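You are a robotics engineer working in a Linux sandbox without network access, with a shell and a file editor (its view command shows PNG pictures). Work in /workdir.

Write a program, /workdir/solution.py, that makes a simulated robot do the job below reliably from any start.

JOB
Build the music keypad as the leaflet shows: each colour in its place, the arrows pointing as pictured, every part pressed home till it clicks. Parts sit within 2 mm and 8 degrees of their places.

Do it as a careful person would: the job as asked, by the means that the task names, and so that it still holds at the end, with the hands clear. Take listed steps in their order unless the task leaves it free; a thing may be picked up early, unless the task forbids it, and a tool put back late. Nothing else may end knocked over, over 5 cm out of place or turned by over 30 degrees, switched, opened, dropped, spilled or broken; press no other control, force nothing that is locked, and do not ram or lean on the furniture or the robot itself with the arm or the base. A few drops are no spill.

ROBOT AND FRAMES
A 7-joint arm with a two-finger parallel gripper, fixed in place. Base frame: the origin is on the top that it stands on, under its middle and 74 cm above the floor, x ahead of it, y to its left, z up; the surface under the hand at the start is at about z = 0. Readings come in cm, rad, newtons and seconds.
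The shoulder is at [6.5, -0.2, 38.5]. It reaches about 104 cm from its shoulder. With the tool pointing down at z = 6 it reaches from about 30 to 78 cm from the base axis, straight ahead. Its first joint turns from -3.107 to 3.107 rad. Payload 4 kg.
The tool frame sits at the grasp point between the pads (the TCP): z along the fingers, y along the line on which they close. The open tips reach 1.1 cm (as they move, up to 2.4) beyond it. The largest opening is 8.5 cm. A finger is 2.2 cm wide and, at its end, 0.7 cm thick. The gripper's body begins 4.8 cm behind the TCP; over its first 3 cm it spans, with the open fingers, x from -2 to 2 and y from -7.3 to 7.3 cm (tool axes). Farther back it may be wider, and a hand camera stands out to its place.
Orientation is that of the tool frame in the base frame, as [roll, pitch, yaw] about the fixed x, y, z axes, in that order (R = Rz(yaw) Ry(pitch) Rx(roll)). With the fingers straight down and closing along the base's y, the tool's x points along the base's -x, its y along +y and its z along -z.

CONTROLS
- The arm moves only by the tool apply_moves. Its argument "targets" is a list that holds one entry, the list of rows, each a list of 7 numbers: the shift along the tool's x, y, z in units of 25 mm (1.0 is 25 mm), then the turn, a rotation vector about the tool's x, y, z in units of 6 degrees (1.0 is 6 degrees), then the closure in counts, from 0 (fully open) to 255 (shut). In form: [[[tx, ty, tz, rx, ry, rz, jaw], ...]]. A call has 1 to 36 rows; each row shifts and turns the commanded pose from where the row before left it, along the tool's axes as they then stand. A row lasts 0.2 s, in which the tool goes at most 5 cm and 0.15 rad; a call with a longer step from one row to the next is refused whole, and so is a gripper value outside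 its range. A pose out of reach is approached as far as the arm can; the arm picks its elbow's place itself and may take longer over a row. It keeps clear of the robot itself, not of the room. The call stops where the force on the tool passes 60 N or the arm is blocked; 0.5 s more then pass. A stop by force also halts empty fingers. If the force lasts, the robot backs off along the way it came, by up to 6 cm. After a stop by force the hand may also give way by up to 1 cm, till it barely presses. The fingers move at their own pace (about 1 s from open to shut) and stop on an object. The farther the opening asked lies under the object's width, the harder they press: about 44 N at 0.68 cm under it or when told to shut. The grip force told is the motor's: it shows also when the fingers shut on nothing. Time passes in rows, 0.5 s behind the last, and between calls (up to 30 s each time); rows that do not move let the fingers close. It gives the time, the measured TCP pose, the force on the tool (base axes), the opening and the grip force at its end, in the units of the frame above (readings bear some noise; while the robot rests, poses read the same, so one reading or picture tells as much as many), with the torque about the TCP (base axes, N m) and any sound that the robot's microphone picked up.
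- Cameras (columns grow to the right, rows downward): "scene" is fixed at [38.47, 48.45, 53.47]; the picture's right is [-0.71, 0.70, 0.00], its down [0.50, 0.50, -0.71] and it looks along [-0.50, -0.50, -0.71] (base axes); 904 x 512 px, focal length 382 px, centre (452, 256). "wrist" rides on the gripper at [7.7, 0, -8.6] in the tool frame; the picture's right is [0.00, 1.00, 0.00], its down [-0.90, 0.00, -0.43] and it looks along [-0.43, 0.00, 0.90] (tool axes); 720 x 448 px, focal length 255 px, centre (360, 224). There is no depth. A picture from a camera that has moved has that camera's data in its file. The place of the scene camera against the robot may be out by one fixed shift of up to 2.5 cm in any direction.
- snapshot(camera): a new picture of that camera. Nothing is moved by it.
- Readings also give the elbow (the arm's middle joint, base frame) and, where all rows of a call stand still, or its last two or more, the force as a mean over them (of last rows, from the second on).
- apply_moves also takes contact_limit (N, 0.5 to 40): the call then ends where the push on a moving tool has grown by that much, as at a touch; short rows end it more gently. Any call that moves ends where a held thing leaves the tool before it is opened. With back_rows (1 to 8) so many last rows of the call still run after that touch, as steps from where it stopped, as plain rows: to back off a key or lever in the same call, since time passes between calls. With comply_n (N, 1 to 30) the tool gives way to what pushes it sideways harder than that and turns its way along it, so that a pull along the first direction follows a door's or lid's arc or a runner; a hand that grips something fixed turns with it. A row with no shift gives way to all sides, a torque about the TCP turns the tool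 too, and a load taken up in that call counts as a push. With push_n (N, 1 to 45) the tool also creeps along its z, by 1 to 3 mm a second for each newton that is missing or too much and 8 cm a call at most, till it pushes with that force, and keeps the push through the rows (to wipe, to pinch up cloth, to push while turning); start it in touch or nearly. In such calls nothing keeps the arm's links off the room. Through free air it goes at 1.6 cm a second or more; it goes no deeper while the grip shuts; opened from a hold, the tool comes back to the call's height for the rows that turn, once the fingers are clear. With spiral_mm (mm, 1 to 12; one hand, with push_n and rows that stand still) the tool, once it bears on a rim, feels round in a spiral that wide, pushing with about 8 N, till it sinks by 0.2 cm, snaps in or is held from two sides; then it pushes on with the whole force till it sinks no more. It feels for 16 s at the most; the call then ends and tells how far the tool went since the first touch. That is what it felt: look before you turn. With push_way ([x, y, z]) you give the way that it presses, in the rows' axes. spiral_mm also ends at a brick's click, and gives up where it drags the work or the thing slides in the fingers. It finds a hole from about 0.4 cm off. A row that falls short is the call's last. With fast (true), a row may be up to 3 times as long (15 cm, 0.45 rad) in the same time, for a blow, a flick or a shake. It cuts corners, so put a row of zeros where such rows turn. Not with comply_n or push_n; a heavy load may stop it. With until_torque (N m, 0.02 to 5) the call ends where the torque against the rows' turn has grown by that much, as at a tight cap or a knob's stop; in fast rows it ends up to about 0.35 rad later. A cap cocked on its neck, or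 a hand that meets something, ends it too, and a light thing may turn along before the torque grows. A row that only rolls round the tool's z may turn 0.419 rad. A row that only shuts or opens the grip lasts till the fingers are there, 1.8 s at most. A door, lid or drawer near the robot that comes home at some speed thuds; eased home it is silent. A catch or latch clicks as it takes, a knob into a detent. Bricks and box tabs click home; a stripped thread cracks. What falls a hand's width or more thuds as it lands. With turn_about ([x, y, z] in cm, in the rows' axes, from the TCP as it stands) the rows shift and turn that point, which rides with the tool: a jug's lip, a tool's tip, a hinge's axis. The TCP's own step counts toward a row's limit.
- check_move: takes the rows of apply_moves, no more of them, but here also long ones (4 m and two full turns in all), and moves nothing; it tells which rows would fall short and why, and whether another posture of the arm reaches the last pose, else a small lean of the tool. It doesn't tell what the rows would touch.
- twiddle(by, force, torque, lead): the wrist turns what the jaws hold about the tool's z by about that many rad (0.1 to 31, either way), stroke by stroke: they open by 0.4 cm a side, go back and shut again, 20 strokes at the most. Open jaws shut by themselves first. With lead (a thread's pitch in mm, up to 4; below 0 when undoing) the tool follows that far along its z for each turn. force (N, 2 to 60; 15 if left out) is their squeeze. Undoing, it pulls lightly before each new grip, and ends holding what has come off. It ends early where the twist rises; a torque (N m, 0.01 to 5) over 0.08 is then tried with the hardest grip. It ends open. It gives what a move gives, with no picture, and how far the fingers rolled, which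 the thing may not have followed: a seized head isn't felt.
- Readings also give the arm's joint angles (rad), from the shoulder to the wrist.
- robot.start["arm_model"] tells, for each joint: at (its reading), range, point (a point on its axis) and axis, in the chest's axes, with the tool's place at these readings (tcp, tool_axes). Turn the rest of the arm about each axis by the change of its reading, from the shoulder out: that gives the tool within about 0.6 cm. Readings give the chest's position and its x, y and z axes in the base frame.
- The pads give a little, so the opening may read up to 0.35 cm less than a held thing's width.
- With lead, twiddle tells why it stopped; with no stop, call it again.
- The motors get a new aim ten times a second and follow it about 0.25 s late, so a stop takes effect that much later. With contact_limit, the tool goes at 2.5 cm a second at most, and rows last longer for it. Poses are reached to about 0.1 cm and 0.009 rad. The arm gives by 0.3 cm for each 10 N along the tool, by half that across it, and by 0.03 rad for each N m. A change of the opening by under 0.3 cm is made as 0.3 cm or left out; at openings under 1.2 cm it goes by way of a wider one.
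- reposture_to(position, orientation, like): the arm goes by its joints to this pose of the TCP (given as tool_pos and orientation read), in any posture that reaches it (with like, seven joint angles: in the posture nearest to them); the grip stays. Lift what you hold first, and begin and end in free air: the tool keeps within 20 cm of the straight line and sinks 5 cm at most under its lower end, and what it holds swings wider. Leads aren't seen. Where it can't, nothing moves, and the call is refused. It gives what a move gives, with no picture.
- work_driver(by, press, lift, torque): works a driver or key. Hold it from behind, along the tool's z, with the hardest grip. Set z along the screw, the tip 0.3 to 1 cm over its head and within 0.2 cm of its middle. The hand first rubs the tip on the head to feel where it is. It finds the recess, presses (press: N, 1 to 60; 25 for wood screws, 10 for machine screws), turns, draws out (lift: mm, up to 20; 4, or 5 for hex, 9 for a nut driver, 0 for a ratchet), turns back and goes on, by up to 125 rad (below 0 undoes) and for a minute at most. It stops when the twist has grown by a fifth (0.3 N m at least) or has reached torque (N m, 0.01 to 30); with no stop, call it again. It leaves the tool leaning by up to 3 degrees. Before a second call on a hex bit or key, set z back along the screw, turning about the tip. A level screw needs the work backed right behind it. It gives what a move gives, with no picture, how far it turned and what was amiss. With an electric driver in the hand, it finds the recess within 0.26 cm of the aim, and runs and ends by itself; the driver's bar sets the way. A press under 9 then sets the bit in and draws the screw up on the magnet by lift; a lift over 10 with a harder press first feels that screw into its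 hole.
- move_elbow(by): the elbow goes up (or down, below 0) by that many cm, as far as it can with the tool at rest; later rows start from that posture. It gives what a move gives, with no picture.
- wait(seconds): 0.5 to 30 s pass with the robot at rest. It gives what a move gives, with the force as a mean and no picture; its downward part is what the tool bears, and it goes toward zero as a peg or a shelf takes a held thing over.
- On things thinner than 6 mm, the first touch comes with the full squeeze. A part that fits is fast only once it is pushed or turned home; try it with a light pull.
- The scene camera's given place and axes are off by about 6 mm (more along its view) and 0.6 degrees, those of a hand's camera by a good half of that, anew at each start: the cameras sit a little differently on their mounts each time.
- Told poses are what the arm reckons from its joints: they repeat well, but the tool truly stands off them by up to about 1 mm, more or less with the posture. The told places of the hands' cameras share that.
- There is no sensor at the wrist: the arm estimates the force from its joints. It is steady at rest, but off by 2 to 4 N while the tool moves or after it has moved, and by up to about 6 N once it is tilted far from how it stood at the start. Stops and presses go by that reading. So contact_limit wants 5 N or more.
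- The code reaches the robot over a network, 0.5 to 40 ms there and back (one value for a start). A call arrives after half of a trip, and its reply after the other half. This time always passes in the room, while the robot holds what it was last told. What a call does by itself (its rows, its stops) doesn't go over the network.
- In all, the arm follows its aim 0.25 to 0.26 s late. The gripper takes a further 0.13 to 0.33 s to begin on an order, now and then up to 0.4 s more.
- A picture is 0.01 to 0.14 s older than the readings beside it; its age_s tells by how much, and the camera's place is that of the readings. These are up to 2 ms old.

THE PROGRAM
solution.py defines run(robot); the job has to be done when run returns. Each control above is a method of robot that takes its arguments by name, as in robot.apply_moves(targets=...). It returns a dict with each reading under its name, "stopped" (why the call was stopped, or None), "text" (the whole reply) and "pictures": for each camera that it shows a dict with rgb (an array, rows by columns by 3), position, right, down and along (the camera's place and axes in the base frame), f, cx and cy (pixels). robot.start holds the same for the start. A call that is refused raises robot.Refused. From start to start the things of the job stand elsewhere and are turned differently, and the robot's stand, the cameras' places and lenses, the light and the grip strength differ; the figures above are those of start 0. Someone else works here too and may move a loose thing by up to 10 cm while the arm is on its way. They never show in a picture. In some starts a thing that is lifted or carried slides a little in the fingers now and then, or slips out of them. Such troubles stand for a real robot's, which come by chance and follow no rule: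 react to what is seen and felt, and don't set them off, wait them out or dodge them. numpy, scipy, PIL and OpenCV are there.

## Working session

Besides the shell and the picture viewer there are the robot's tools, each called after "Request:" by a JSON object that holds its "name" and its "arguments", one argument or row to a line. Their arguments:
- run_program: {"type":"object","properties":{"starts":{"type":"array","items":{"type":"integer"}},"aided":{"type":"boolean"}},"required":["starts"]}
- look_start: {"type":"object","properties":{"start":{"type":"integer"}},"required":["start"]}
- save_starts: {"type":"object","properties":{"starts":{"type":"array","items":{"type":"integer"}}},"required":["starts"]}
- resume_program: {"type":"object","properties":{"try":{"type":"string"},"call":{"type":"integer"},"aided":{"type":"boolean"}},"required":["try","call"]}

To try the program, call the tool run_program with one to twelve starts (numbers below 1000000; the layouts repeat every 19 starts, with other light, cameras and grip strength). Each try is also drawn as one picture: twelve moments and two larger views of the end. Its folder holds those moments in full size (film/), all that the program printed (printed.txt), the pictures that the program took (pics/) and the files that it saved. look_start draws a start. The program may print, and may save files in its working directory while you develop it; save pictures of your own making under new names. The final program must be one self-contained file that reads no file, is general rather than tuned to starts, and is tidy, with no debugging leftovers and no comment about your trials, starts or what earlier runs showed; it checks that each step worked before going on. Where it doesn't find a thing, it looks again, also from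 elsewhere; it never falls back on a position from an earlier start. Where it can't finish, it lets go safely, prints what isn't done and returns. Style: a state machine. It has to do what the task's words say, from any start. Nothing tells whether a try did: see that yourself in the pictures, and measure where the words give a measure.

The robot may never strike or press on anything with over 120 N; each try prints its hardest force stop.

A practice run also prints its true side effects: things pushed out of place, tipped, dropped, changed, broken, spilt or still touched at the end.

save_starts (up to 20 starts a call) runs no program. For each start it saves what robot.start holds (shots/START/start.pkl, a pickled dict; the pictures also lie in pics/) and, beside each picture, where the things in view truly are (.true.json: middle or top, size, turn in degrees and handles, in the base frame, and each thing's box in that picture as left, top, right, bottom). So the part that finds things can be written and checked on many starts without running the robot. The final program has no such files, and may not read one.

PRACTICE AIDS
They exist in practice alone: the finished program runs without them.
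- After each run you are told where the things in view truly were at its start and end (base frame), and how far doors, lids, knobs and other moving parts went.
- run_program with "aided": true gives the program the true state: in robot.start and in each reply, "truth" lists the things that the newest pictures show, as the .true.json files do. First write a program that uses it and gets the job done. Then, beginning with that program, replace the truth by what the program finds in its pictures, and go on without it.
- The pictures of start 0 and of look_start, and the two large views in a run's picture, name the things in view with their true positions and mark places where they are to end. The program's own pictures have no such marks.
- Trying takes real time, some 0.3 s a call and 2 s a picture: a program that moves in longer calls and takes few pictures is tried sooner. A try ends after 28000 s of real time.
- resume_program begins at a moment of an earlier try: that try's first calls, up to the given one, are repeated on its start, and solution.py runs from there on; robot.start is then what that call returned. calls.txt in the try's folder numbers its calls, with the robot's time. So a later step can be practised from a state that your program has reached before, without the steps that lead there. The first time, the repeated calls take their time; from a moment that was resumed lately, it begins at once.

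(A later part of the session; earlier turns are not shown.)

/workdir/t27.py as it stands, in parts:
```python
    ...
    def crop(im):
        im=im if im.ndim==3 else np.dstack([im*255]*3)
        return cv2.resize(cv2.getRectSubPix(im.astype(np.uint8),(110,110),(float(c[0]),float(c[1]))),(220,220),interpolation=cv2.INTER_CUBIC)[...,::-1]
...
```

View /workdir/runs/063_start613/film.png

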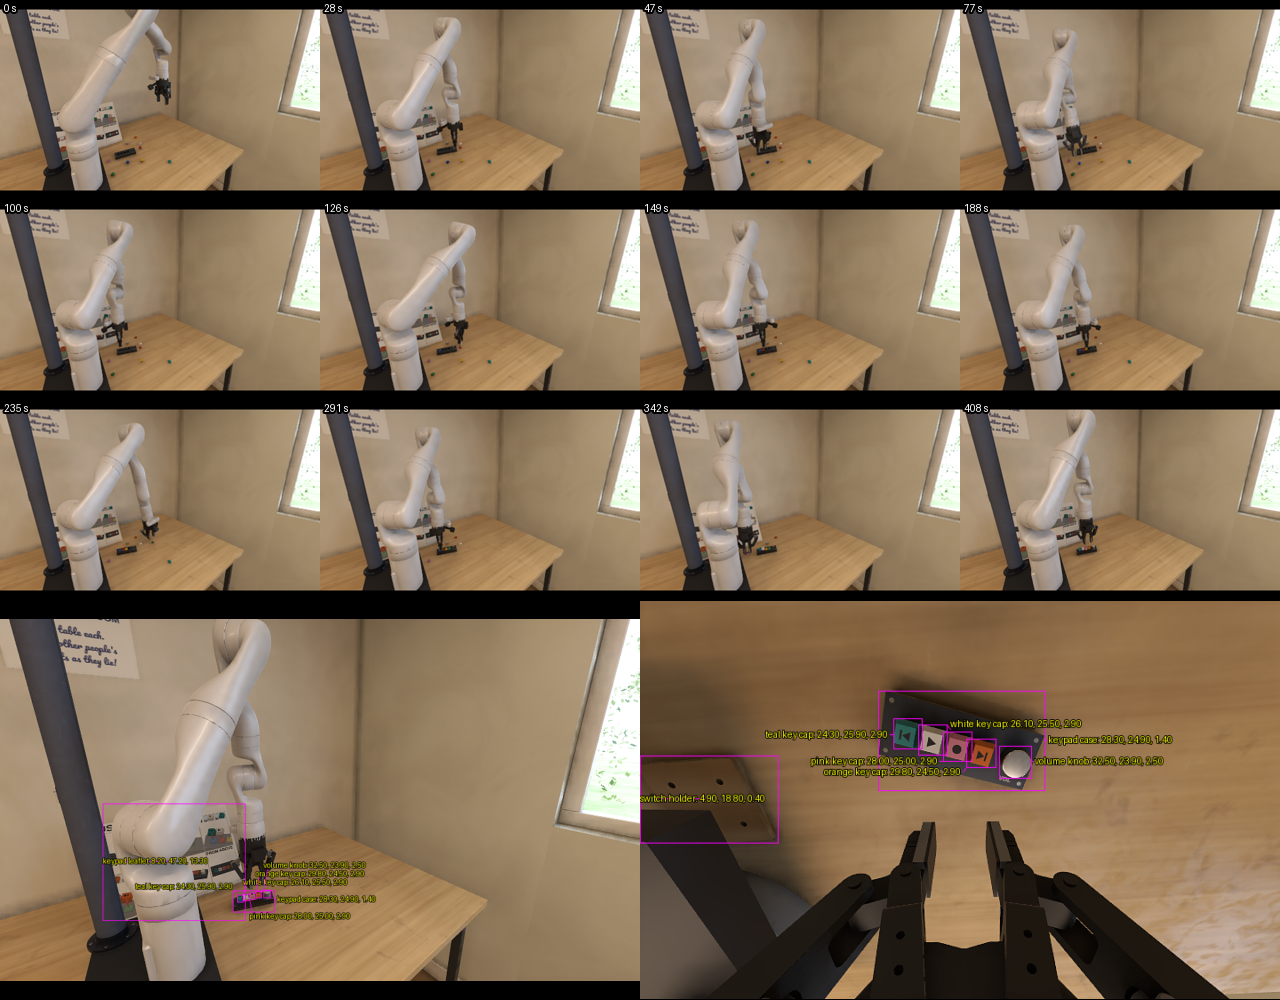

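```bash
cd /workdir && grep -n -i -E "pink|symmetr|icon" solution.py | head -30; ls runs/063_start613 runs/063_start613/film; ls runs/063_start613/pics | grep png | wc -l; ls runs/063_start613/pics | grep png | tr '\n' ' '; cat runs/063_start613/printed.txt; head -60 runs/063_start613/calls.txt | cut -c1-200
```

```text
413:HUES = {'red': (15, 23, 0.35), 'pink': (62, 24, 0.24), 'blue': (120, 22, 0.6),
571:    'pink': [(-16.5, 7.3), (-11.3, 12.7)], 'orange': [(-13.5, 6.7), (-15.3, 12.7)],
854:def cap_shape(icon, paint=OWN):
857:    for outline in icon:
1047:                    Part('pink cap', 'pink', CAP, cap_shape(RECORD), SOCKETS[2], 4),
1108:def icon_match(shape, pose, views):
1109:    """How well the dark print on a cap's top agrees with its icon, from -1 to 1."""
1115:    icon = blur(inked.astype(np.float32), 1).ravel()
1118:    return np.mean([unit(dark - dark.mean()) @ unit(icon - icon.mean()) for dark in prints])
1190:        details = icon_match(part.shape, pose, views) - 0.6 if tilt(pose) < 0.5 else 0
1737:        """Whether the view shows the part in its seat: its edges, its colour and its icon."""
1743:            shares.append(icon_match(part.shape, pose, [view]))
runs/063_start613:
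calls.txt
film
film.png
pics
printed.txt
solution.py

runs/063_start613/film:
00_0s.png
01_28s.png
02_47s.png
03_77s.png
04_100s.png
05_126s.png
06_149s.png
07_188s.png
08_235s.png
09_291s.png
10_342s.png
11_408s.png
77
000_scene.png 000_wrist.png 006_wrist.png 008_wrist.png 011_wrist.png 013_wrist.png 016_wrist.png 018_wrist.png 021_wrist.png 023_wrist.png 026_wrist.png 028_wrist.png 032_wrist.png 034_wrist.png 037_wrist.png 039_wrist.png 042_wrist.png 049_wrist.png 052_wrist.png 054_wrist.png 057_wrist.png 060_wrist.png 063_wrist.png 071_wrist.png 081_wrist.png 094_wrist.png 096_wrist.png 099_wrist.png 101_wrist.png 108_wrist.png 119_wrist.png 130_wrist.png 132_wrist.png 134_wrist.png 137_wrist.png 143_wrist.png 153_wrist.png 164_wrist.png 167_wrist.png 169_wrist.png 171_wrist.png 185_wrist.png 187_wrist.png 189_wrist.png 192_wrist.png 194_wrist.png 201_wrist.png 210_wrist.png 222_wrist.png 224_wrist.png 227_wrist.png 229_wrist.png 235_wrist.png 245_wrist.png 247_wrist.png 249_wrist.png 251_wrist.png 253_wrist.png 256_wrist.png 262_wrist.png 272_wrist.png 274_wrist.png 277_wrist.png 279_wrist.png 286_wrist.png 295_wrist.png 297_wrist.png 299_wrist.png 303_wrist.png 309_wrist.png 318_wrist.png 321_wrist.png 323_wrist.png 325_wrist.png 331_wrist.png 341_wrist.png 343_wrist.png grasp: the blue switch slipped out
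The keypad is built.
1 1.3 s apply_moves
2 2.7 s apply_moves
3 5.6 s reposture_to
4 6.5 s apply_moves
5 6.5 s snapshot
6 10.0 s apply_moves
7 10.0 s snapshot
8 13.6 s apply_moves
9 13.6 s snapshot
10 15.8 s apply_moves
11 15.8 s snapshot
12 22.2 s apply_moves
13 22.2 s snapshot
14 25.8 s apply_moves
15 25.8 s snapshot
16 28.3 s apply_moves
17 28.3 s snapshot
18 30.4 s apply_moves
19 30.4 s snapshot
20 33.8 s apply_moves
21 33.8 s snapshot
22 37.5 s apply_moves
23 37.5 s snapshot
24 40.9 s apply_moves
25 42.6 s move_elbow
26 42.6 s snapshot
27 44.8 s apply_moves
28 44.9 s snapshot
29 47.4 s apply_moves
30 47.4 s snapshot
31 49.9 s apply_moves
32 49.9 s snapshot
33 55.3 s apply_moves
34 55.3 s snapshot
35 56.4 s apply_moves
36 57.9 s apply_moves
37 59.6 s apply_moves
38 60.8 s apply_moves
39 65.4 s apply_moves
40 65.4 s snapshot
41 67.7 s apply_moves
42 67.7 s snapshot
43 69.6 s apply_moves
44 69.6 s snapshot
45 76.6 s apply_moves
46 76.7 s snapshot
47 82.1 s apply_moves
48 82.1 s snapshot
49 88.0 s apply_moves
50 88.0 s snapshot
51 89.1 s apply_moves
52 90.7 s apply_moves
53 92.4 s apply_moves
54 93.7 s apply_moves
55 100.0 s apply_moves
56 100.0 s snapshot
57 101.3 s apply_moves
58 103.5 s apply_moves
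59 104.4 s apply_moves
60 105.3 s apply_moves
```

```bash
cd /workdir && cat > /tmp/m.py <<'E'
from PIL import Image, ImageDraw
import glob,os
d='runs/063_start613/'
fs=sorted(glob.glob(d+'film/*.png'))
W=Image.new('RGB',(4*400,3*300))
for i,f in enumerate(fs):
    im=Image.open(f).convert('RGB'); w,h=im.size
    c=im.crop((int(.28*w),int(.62*h),int(.58*w),int(1.0*h))).resize((400,300),Image.LANCZOS)
    ImageDraw.Draw(c).text((4,4),os.path.basename(f),fill='yellow')
    W.paste(c,(i%4*400,i//4*300))
W.save('v/c613.png')
W=Image.new('RGB',(4*400,3*300))
for i,s in enumerate(range(610,620)):
    f=sorted(glob.glob(f'runs/063_start{s}/pics/*wrist.png'))[-1]
    c=Image.open(f).convert('RGB').crop((230,55,490,250)).resize((400,300),Image.LANCZOS)
    ImageDraw.Draw(c).text((4,4),str(s),fill='yellow')
    W.paste(c,(i%4*400,i//4*300))
W.save('v/ends063.png')
E
python3 /tmp/m.py
```

```text
(no output)
```

View /workdir/v/c613.png

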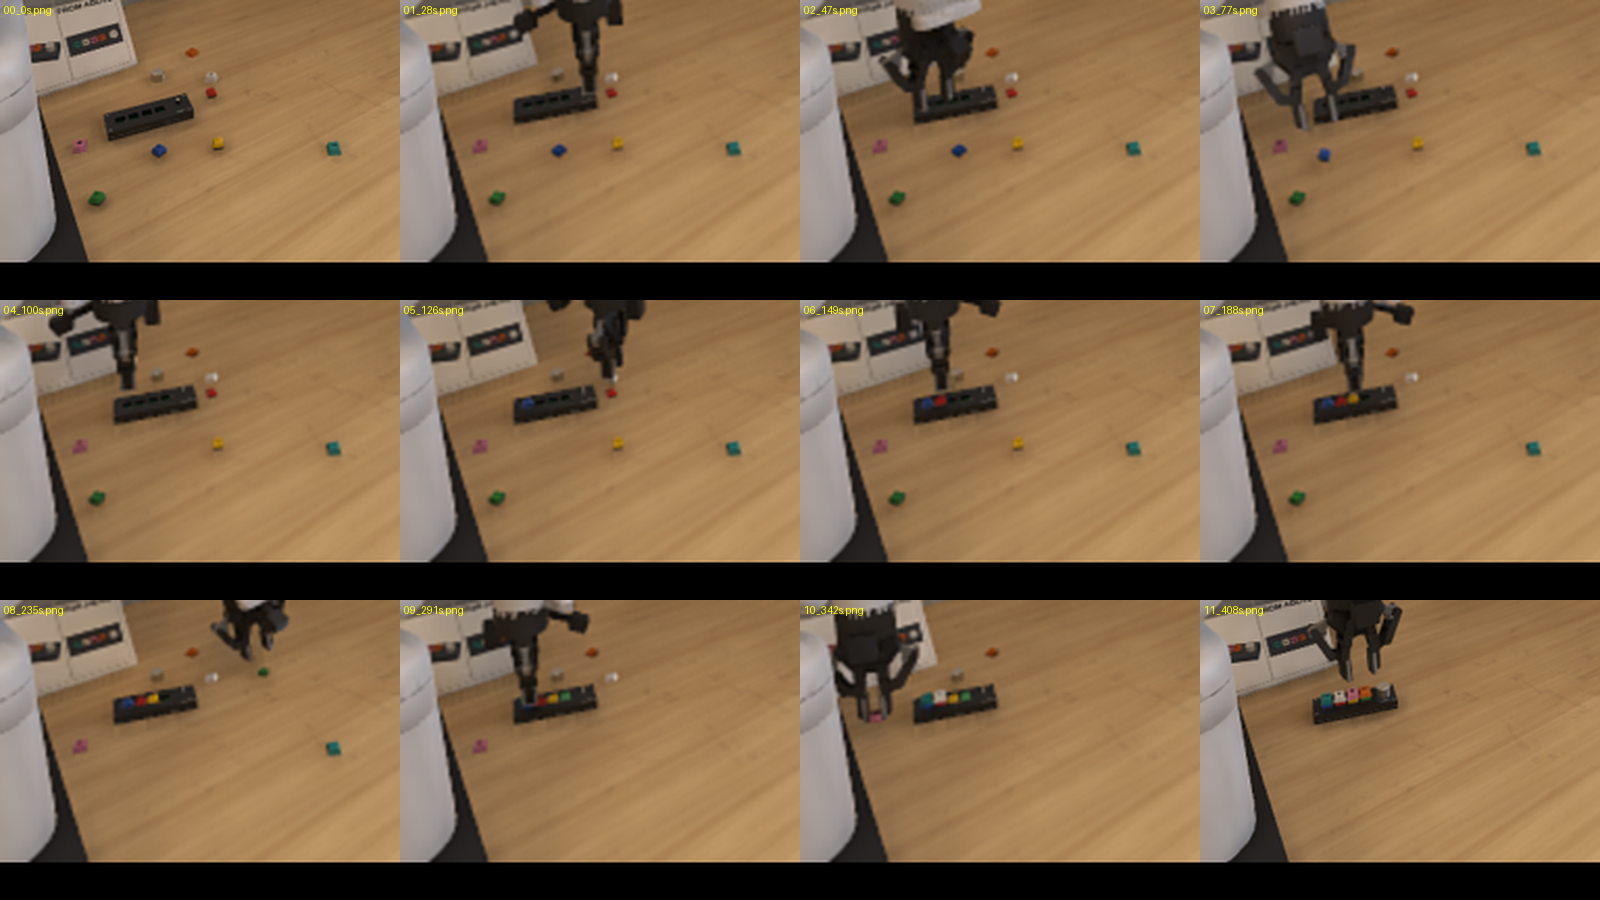

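View /workdir/v/ends063.png

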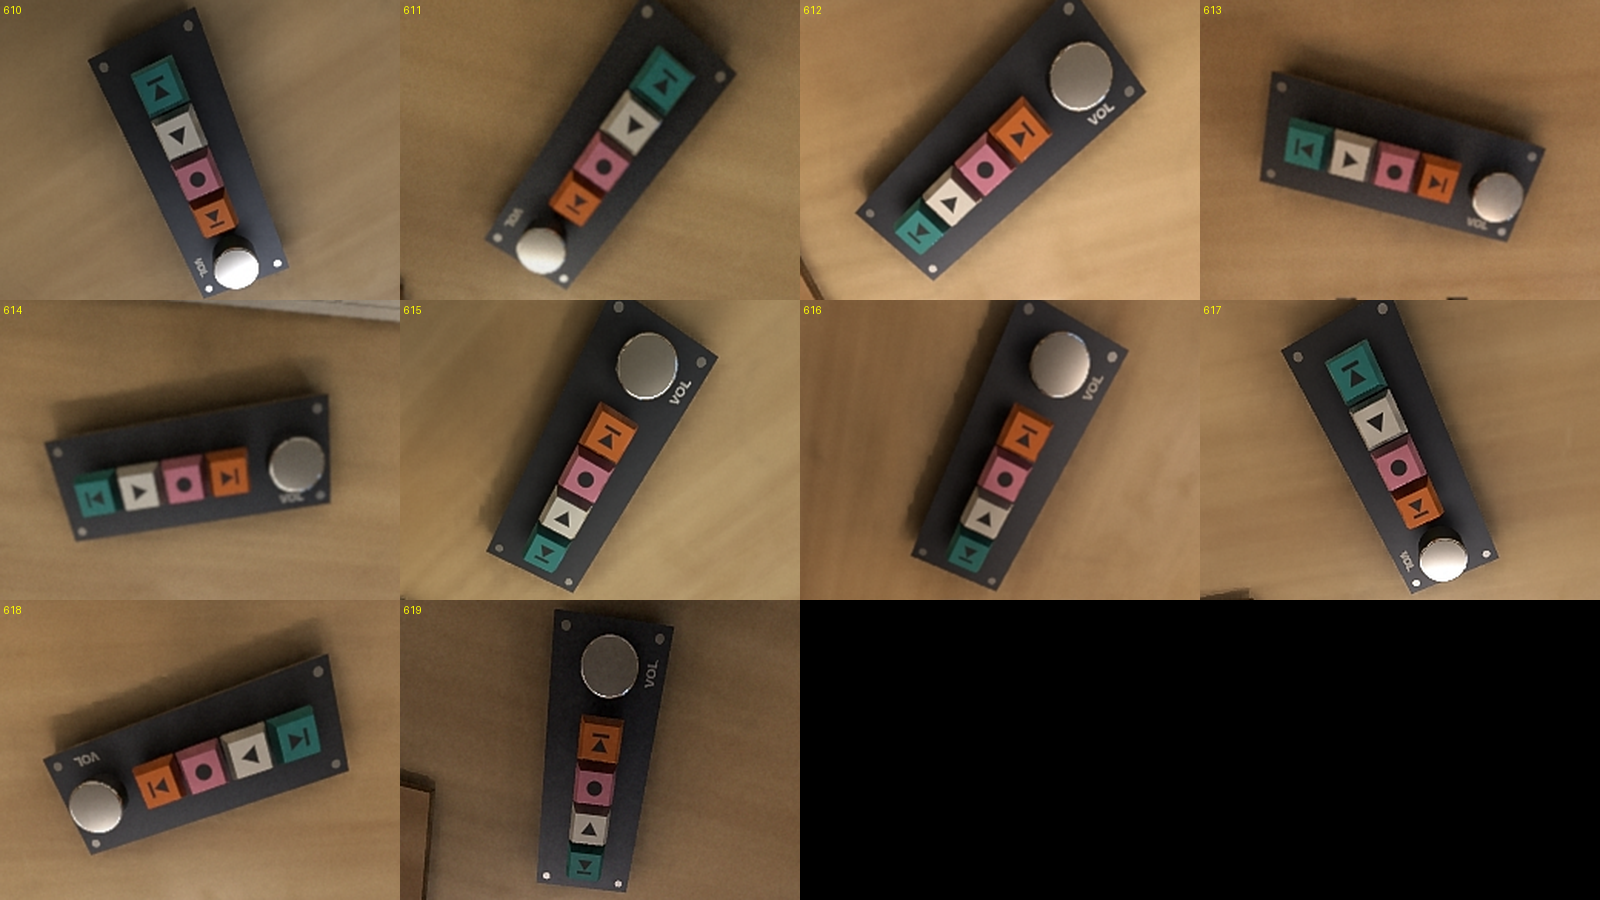

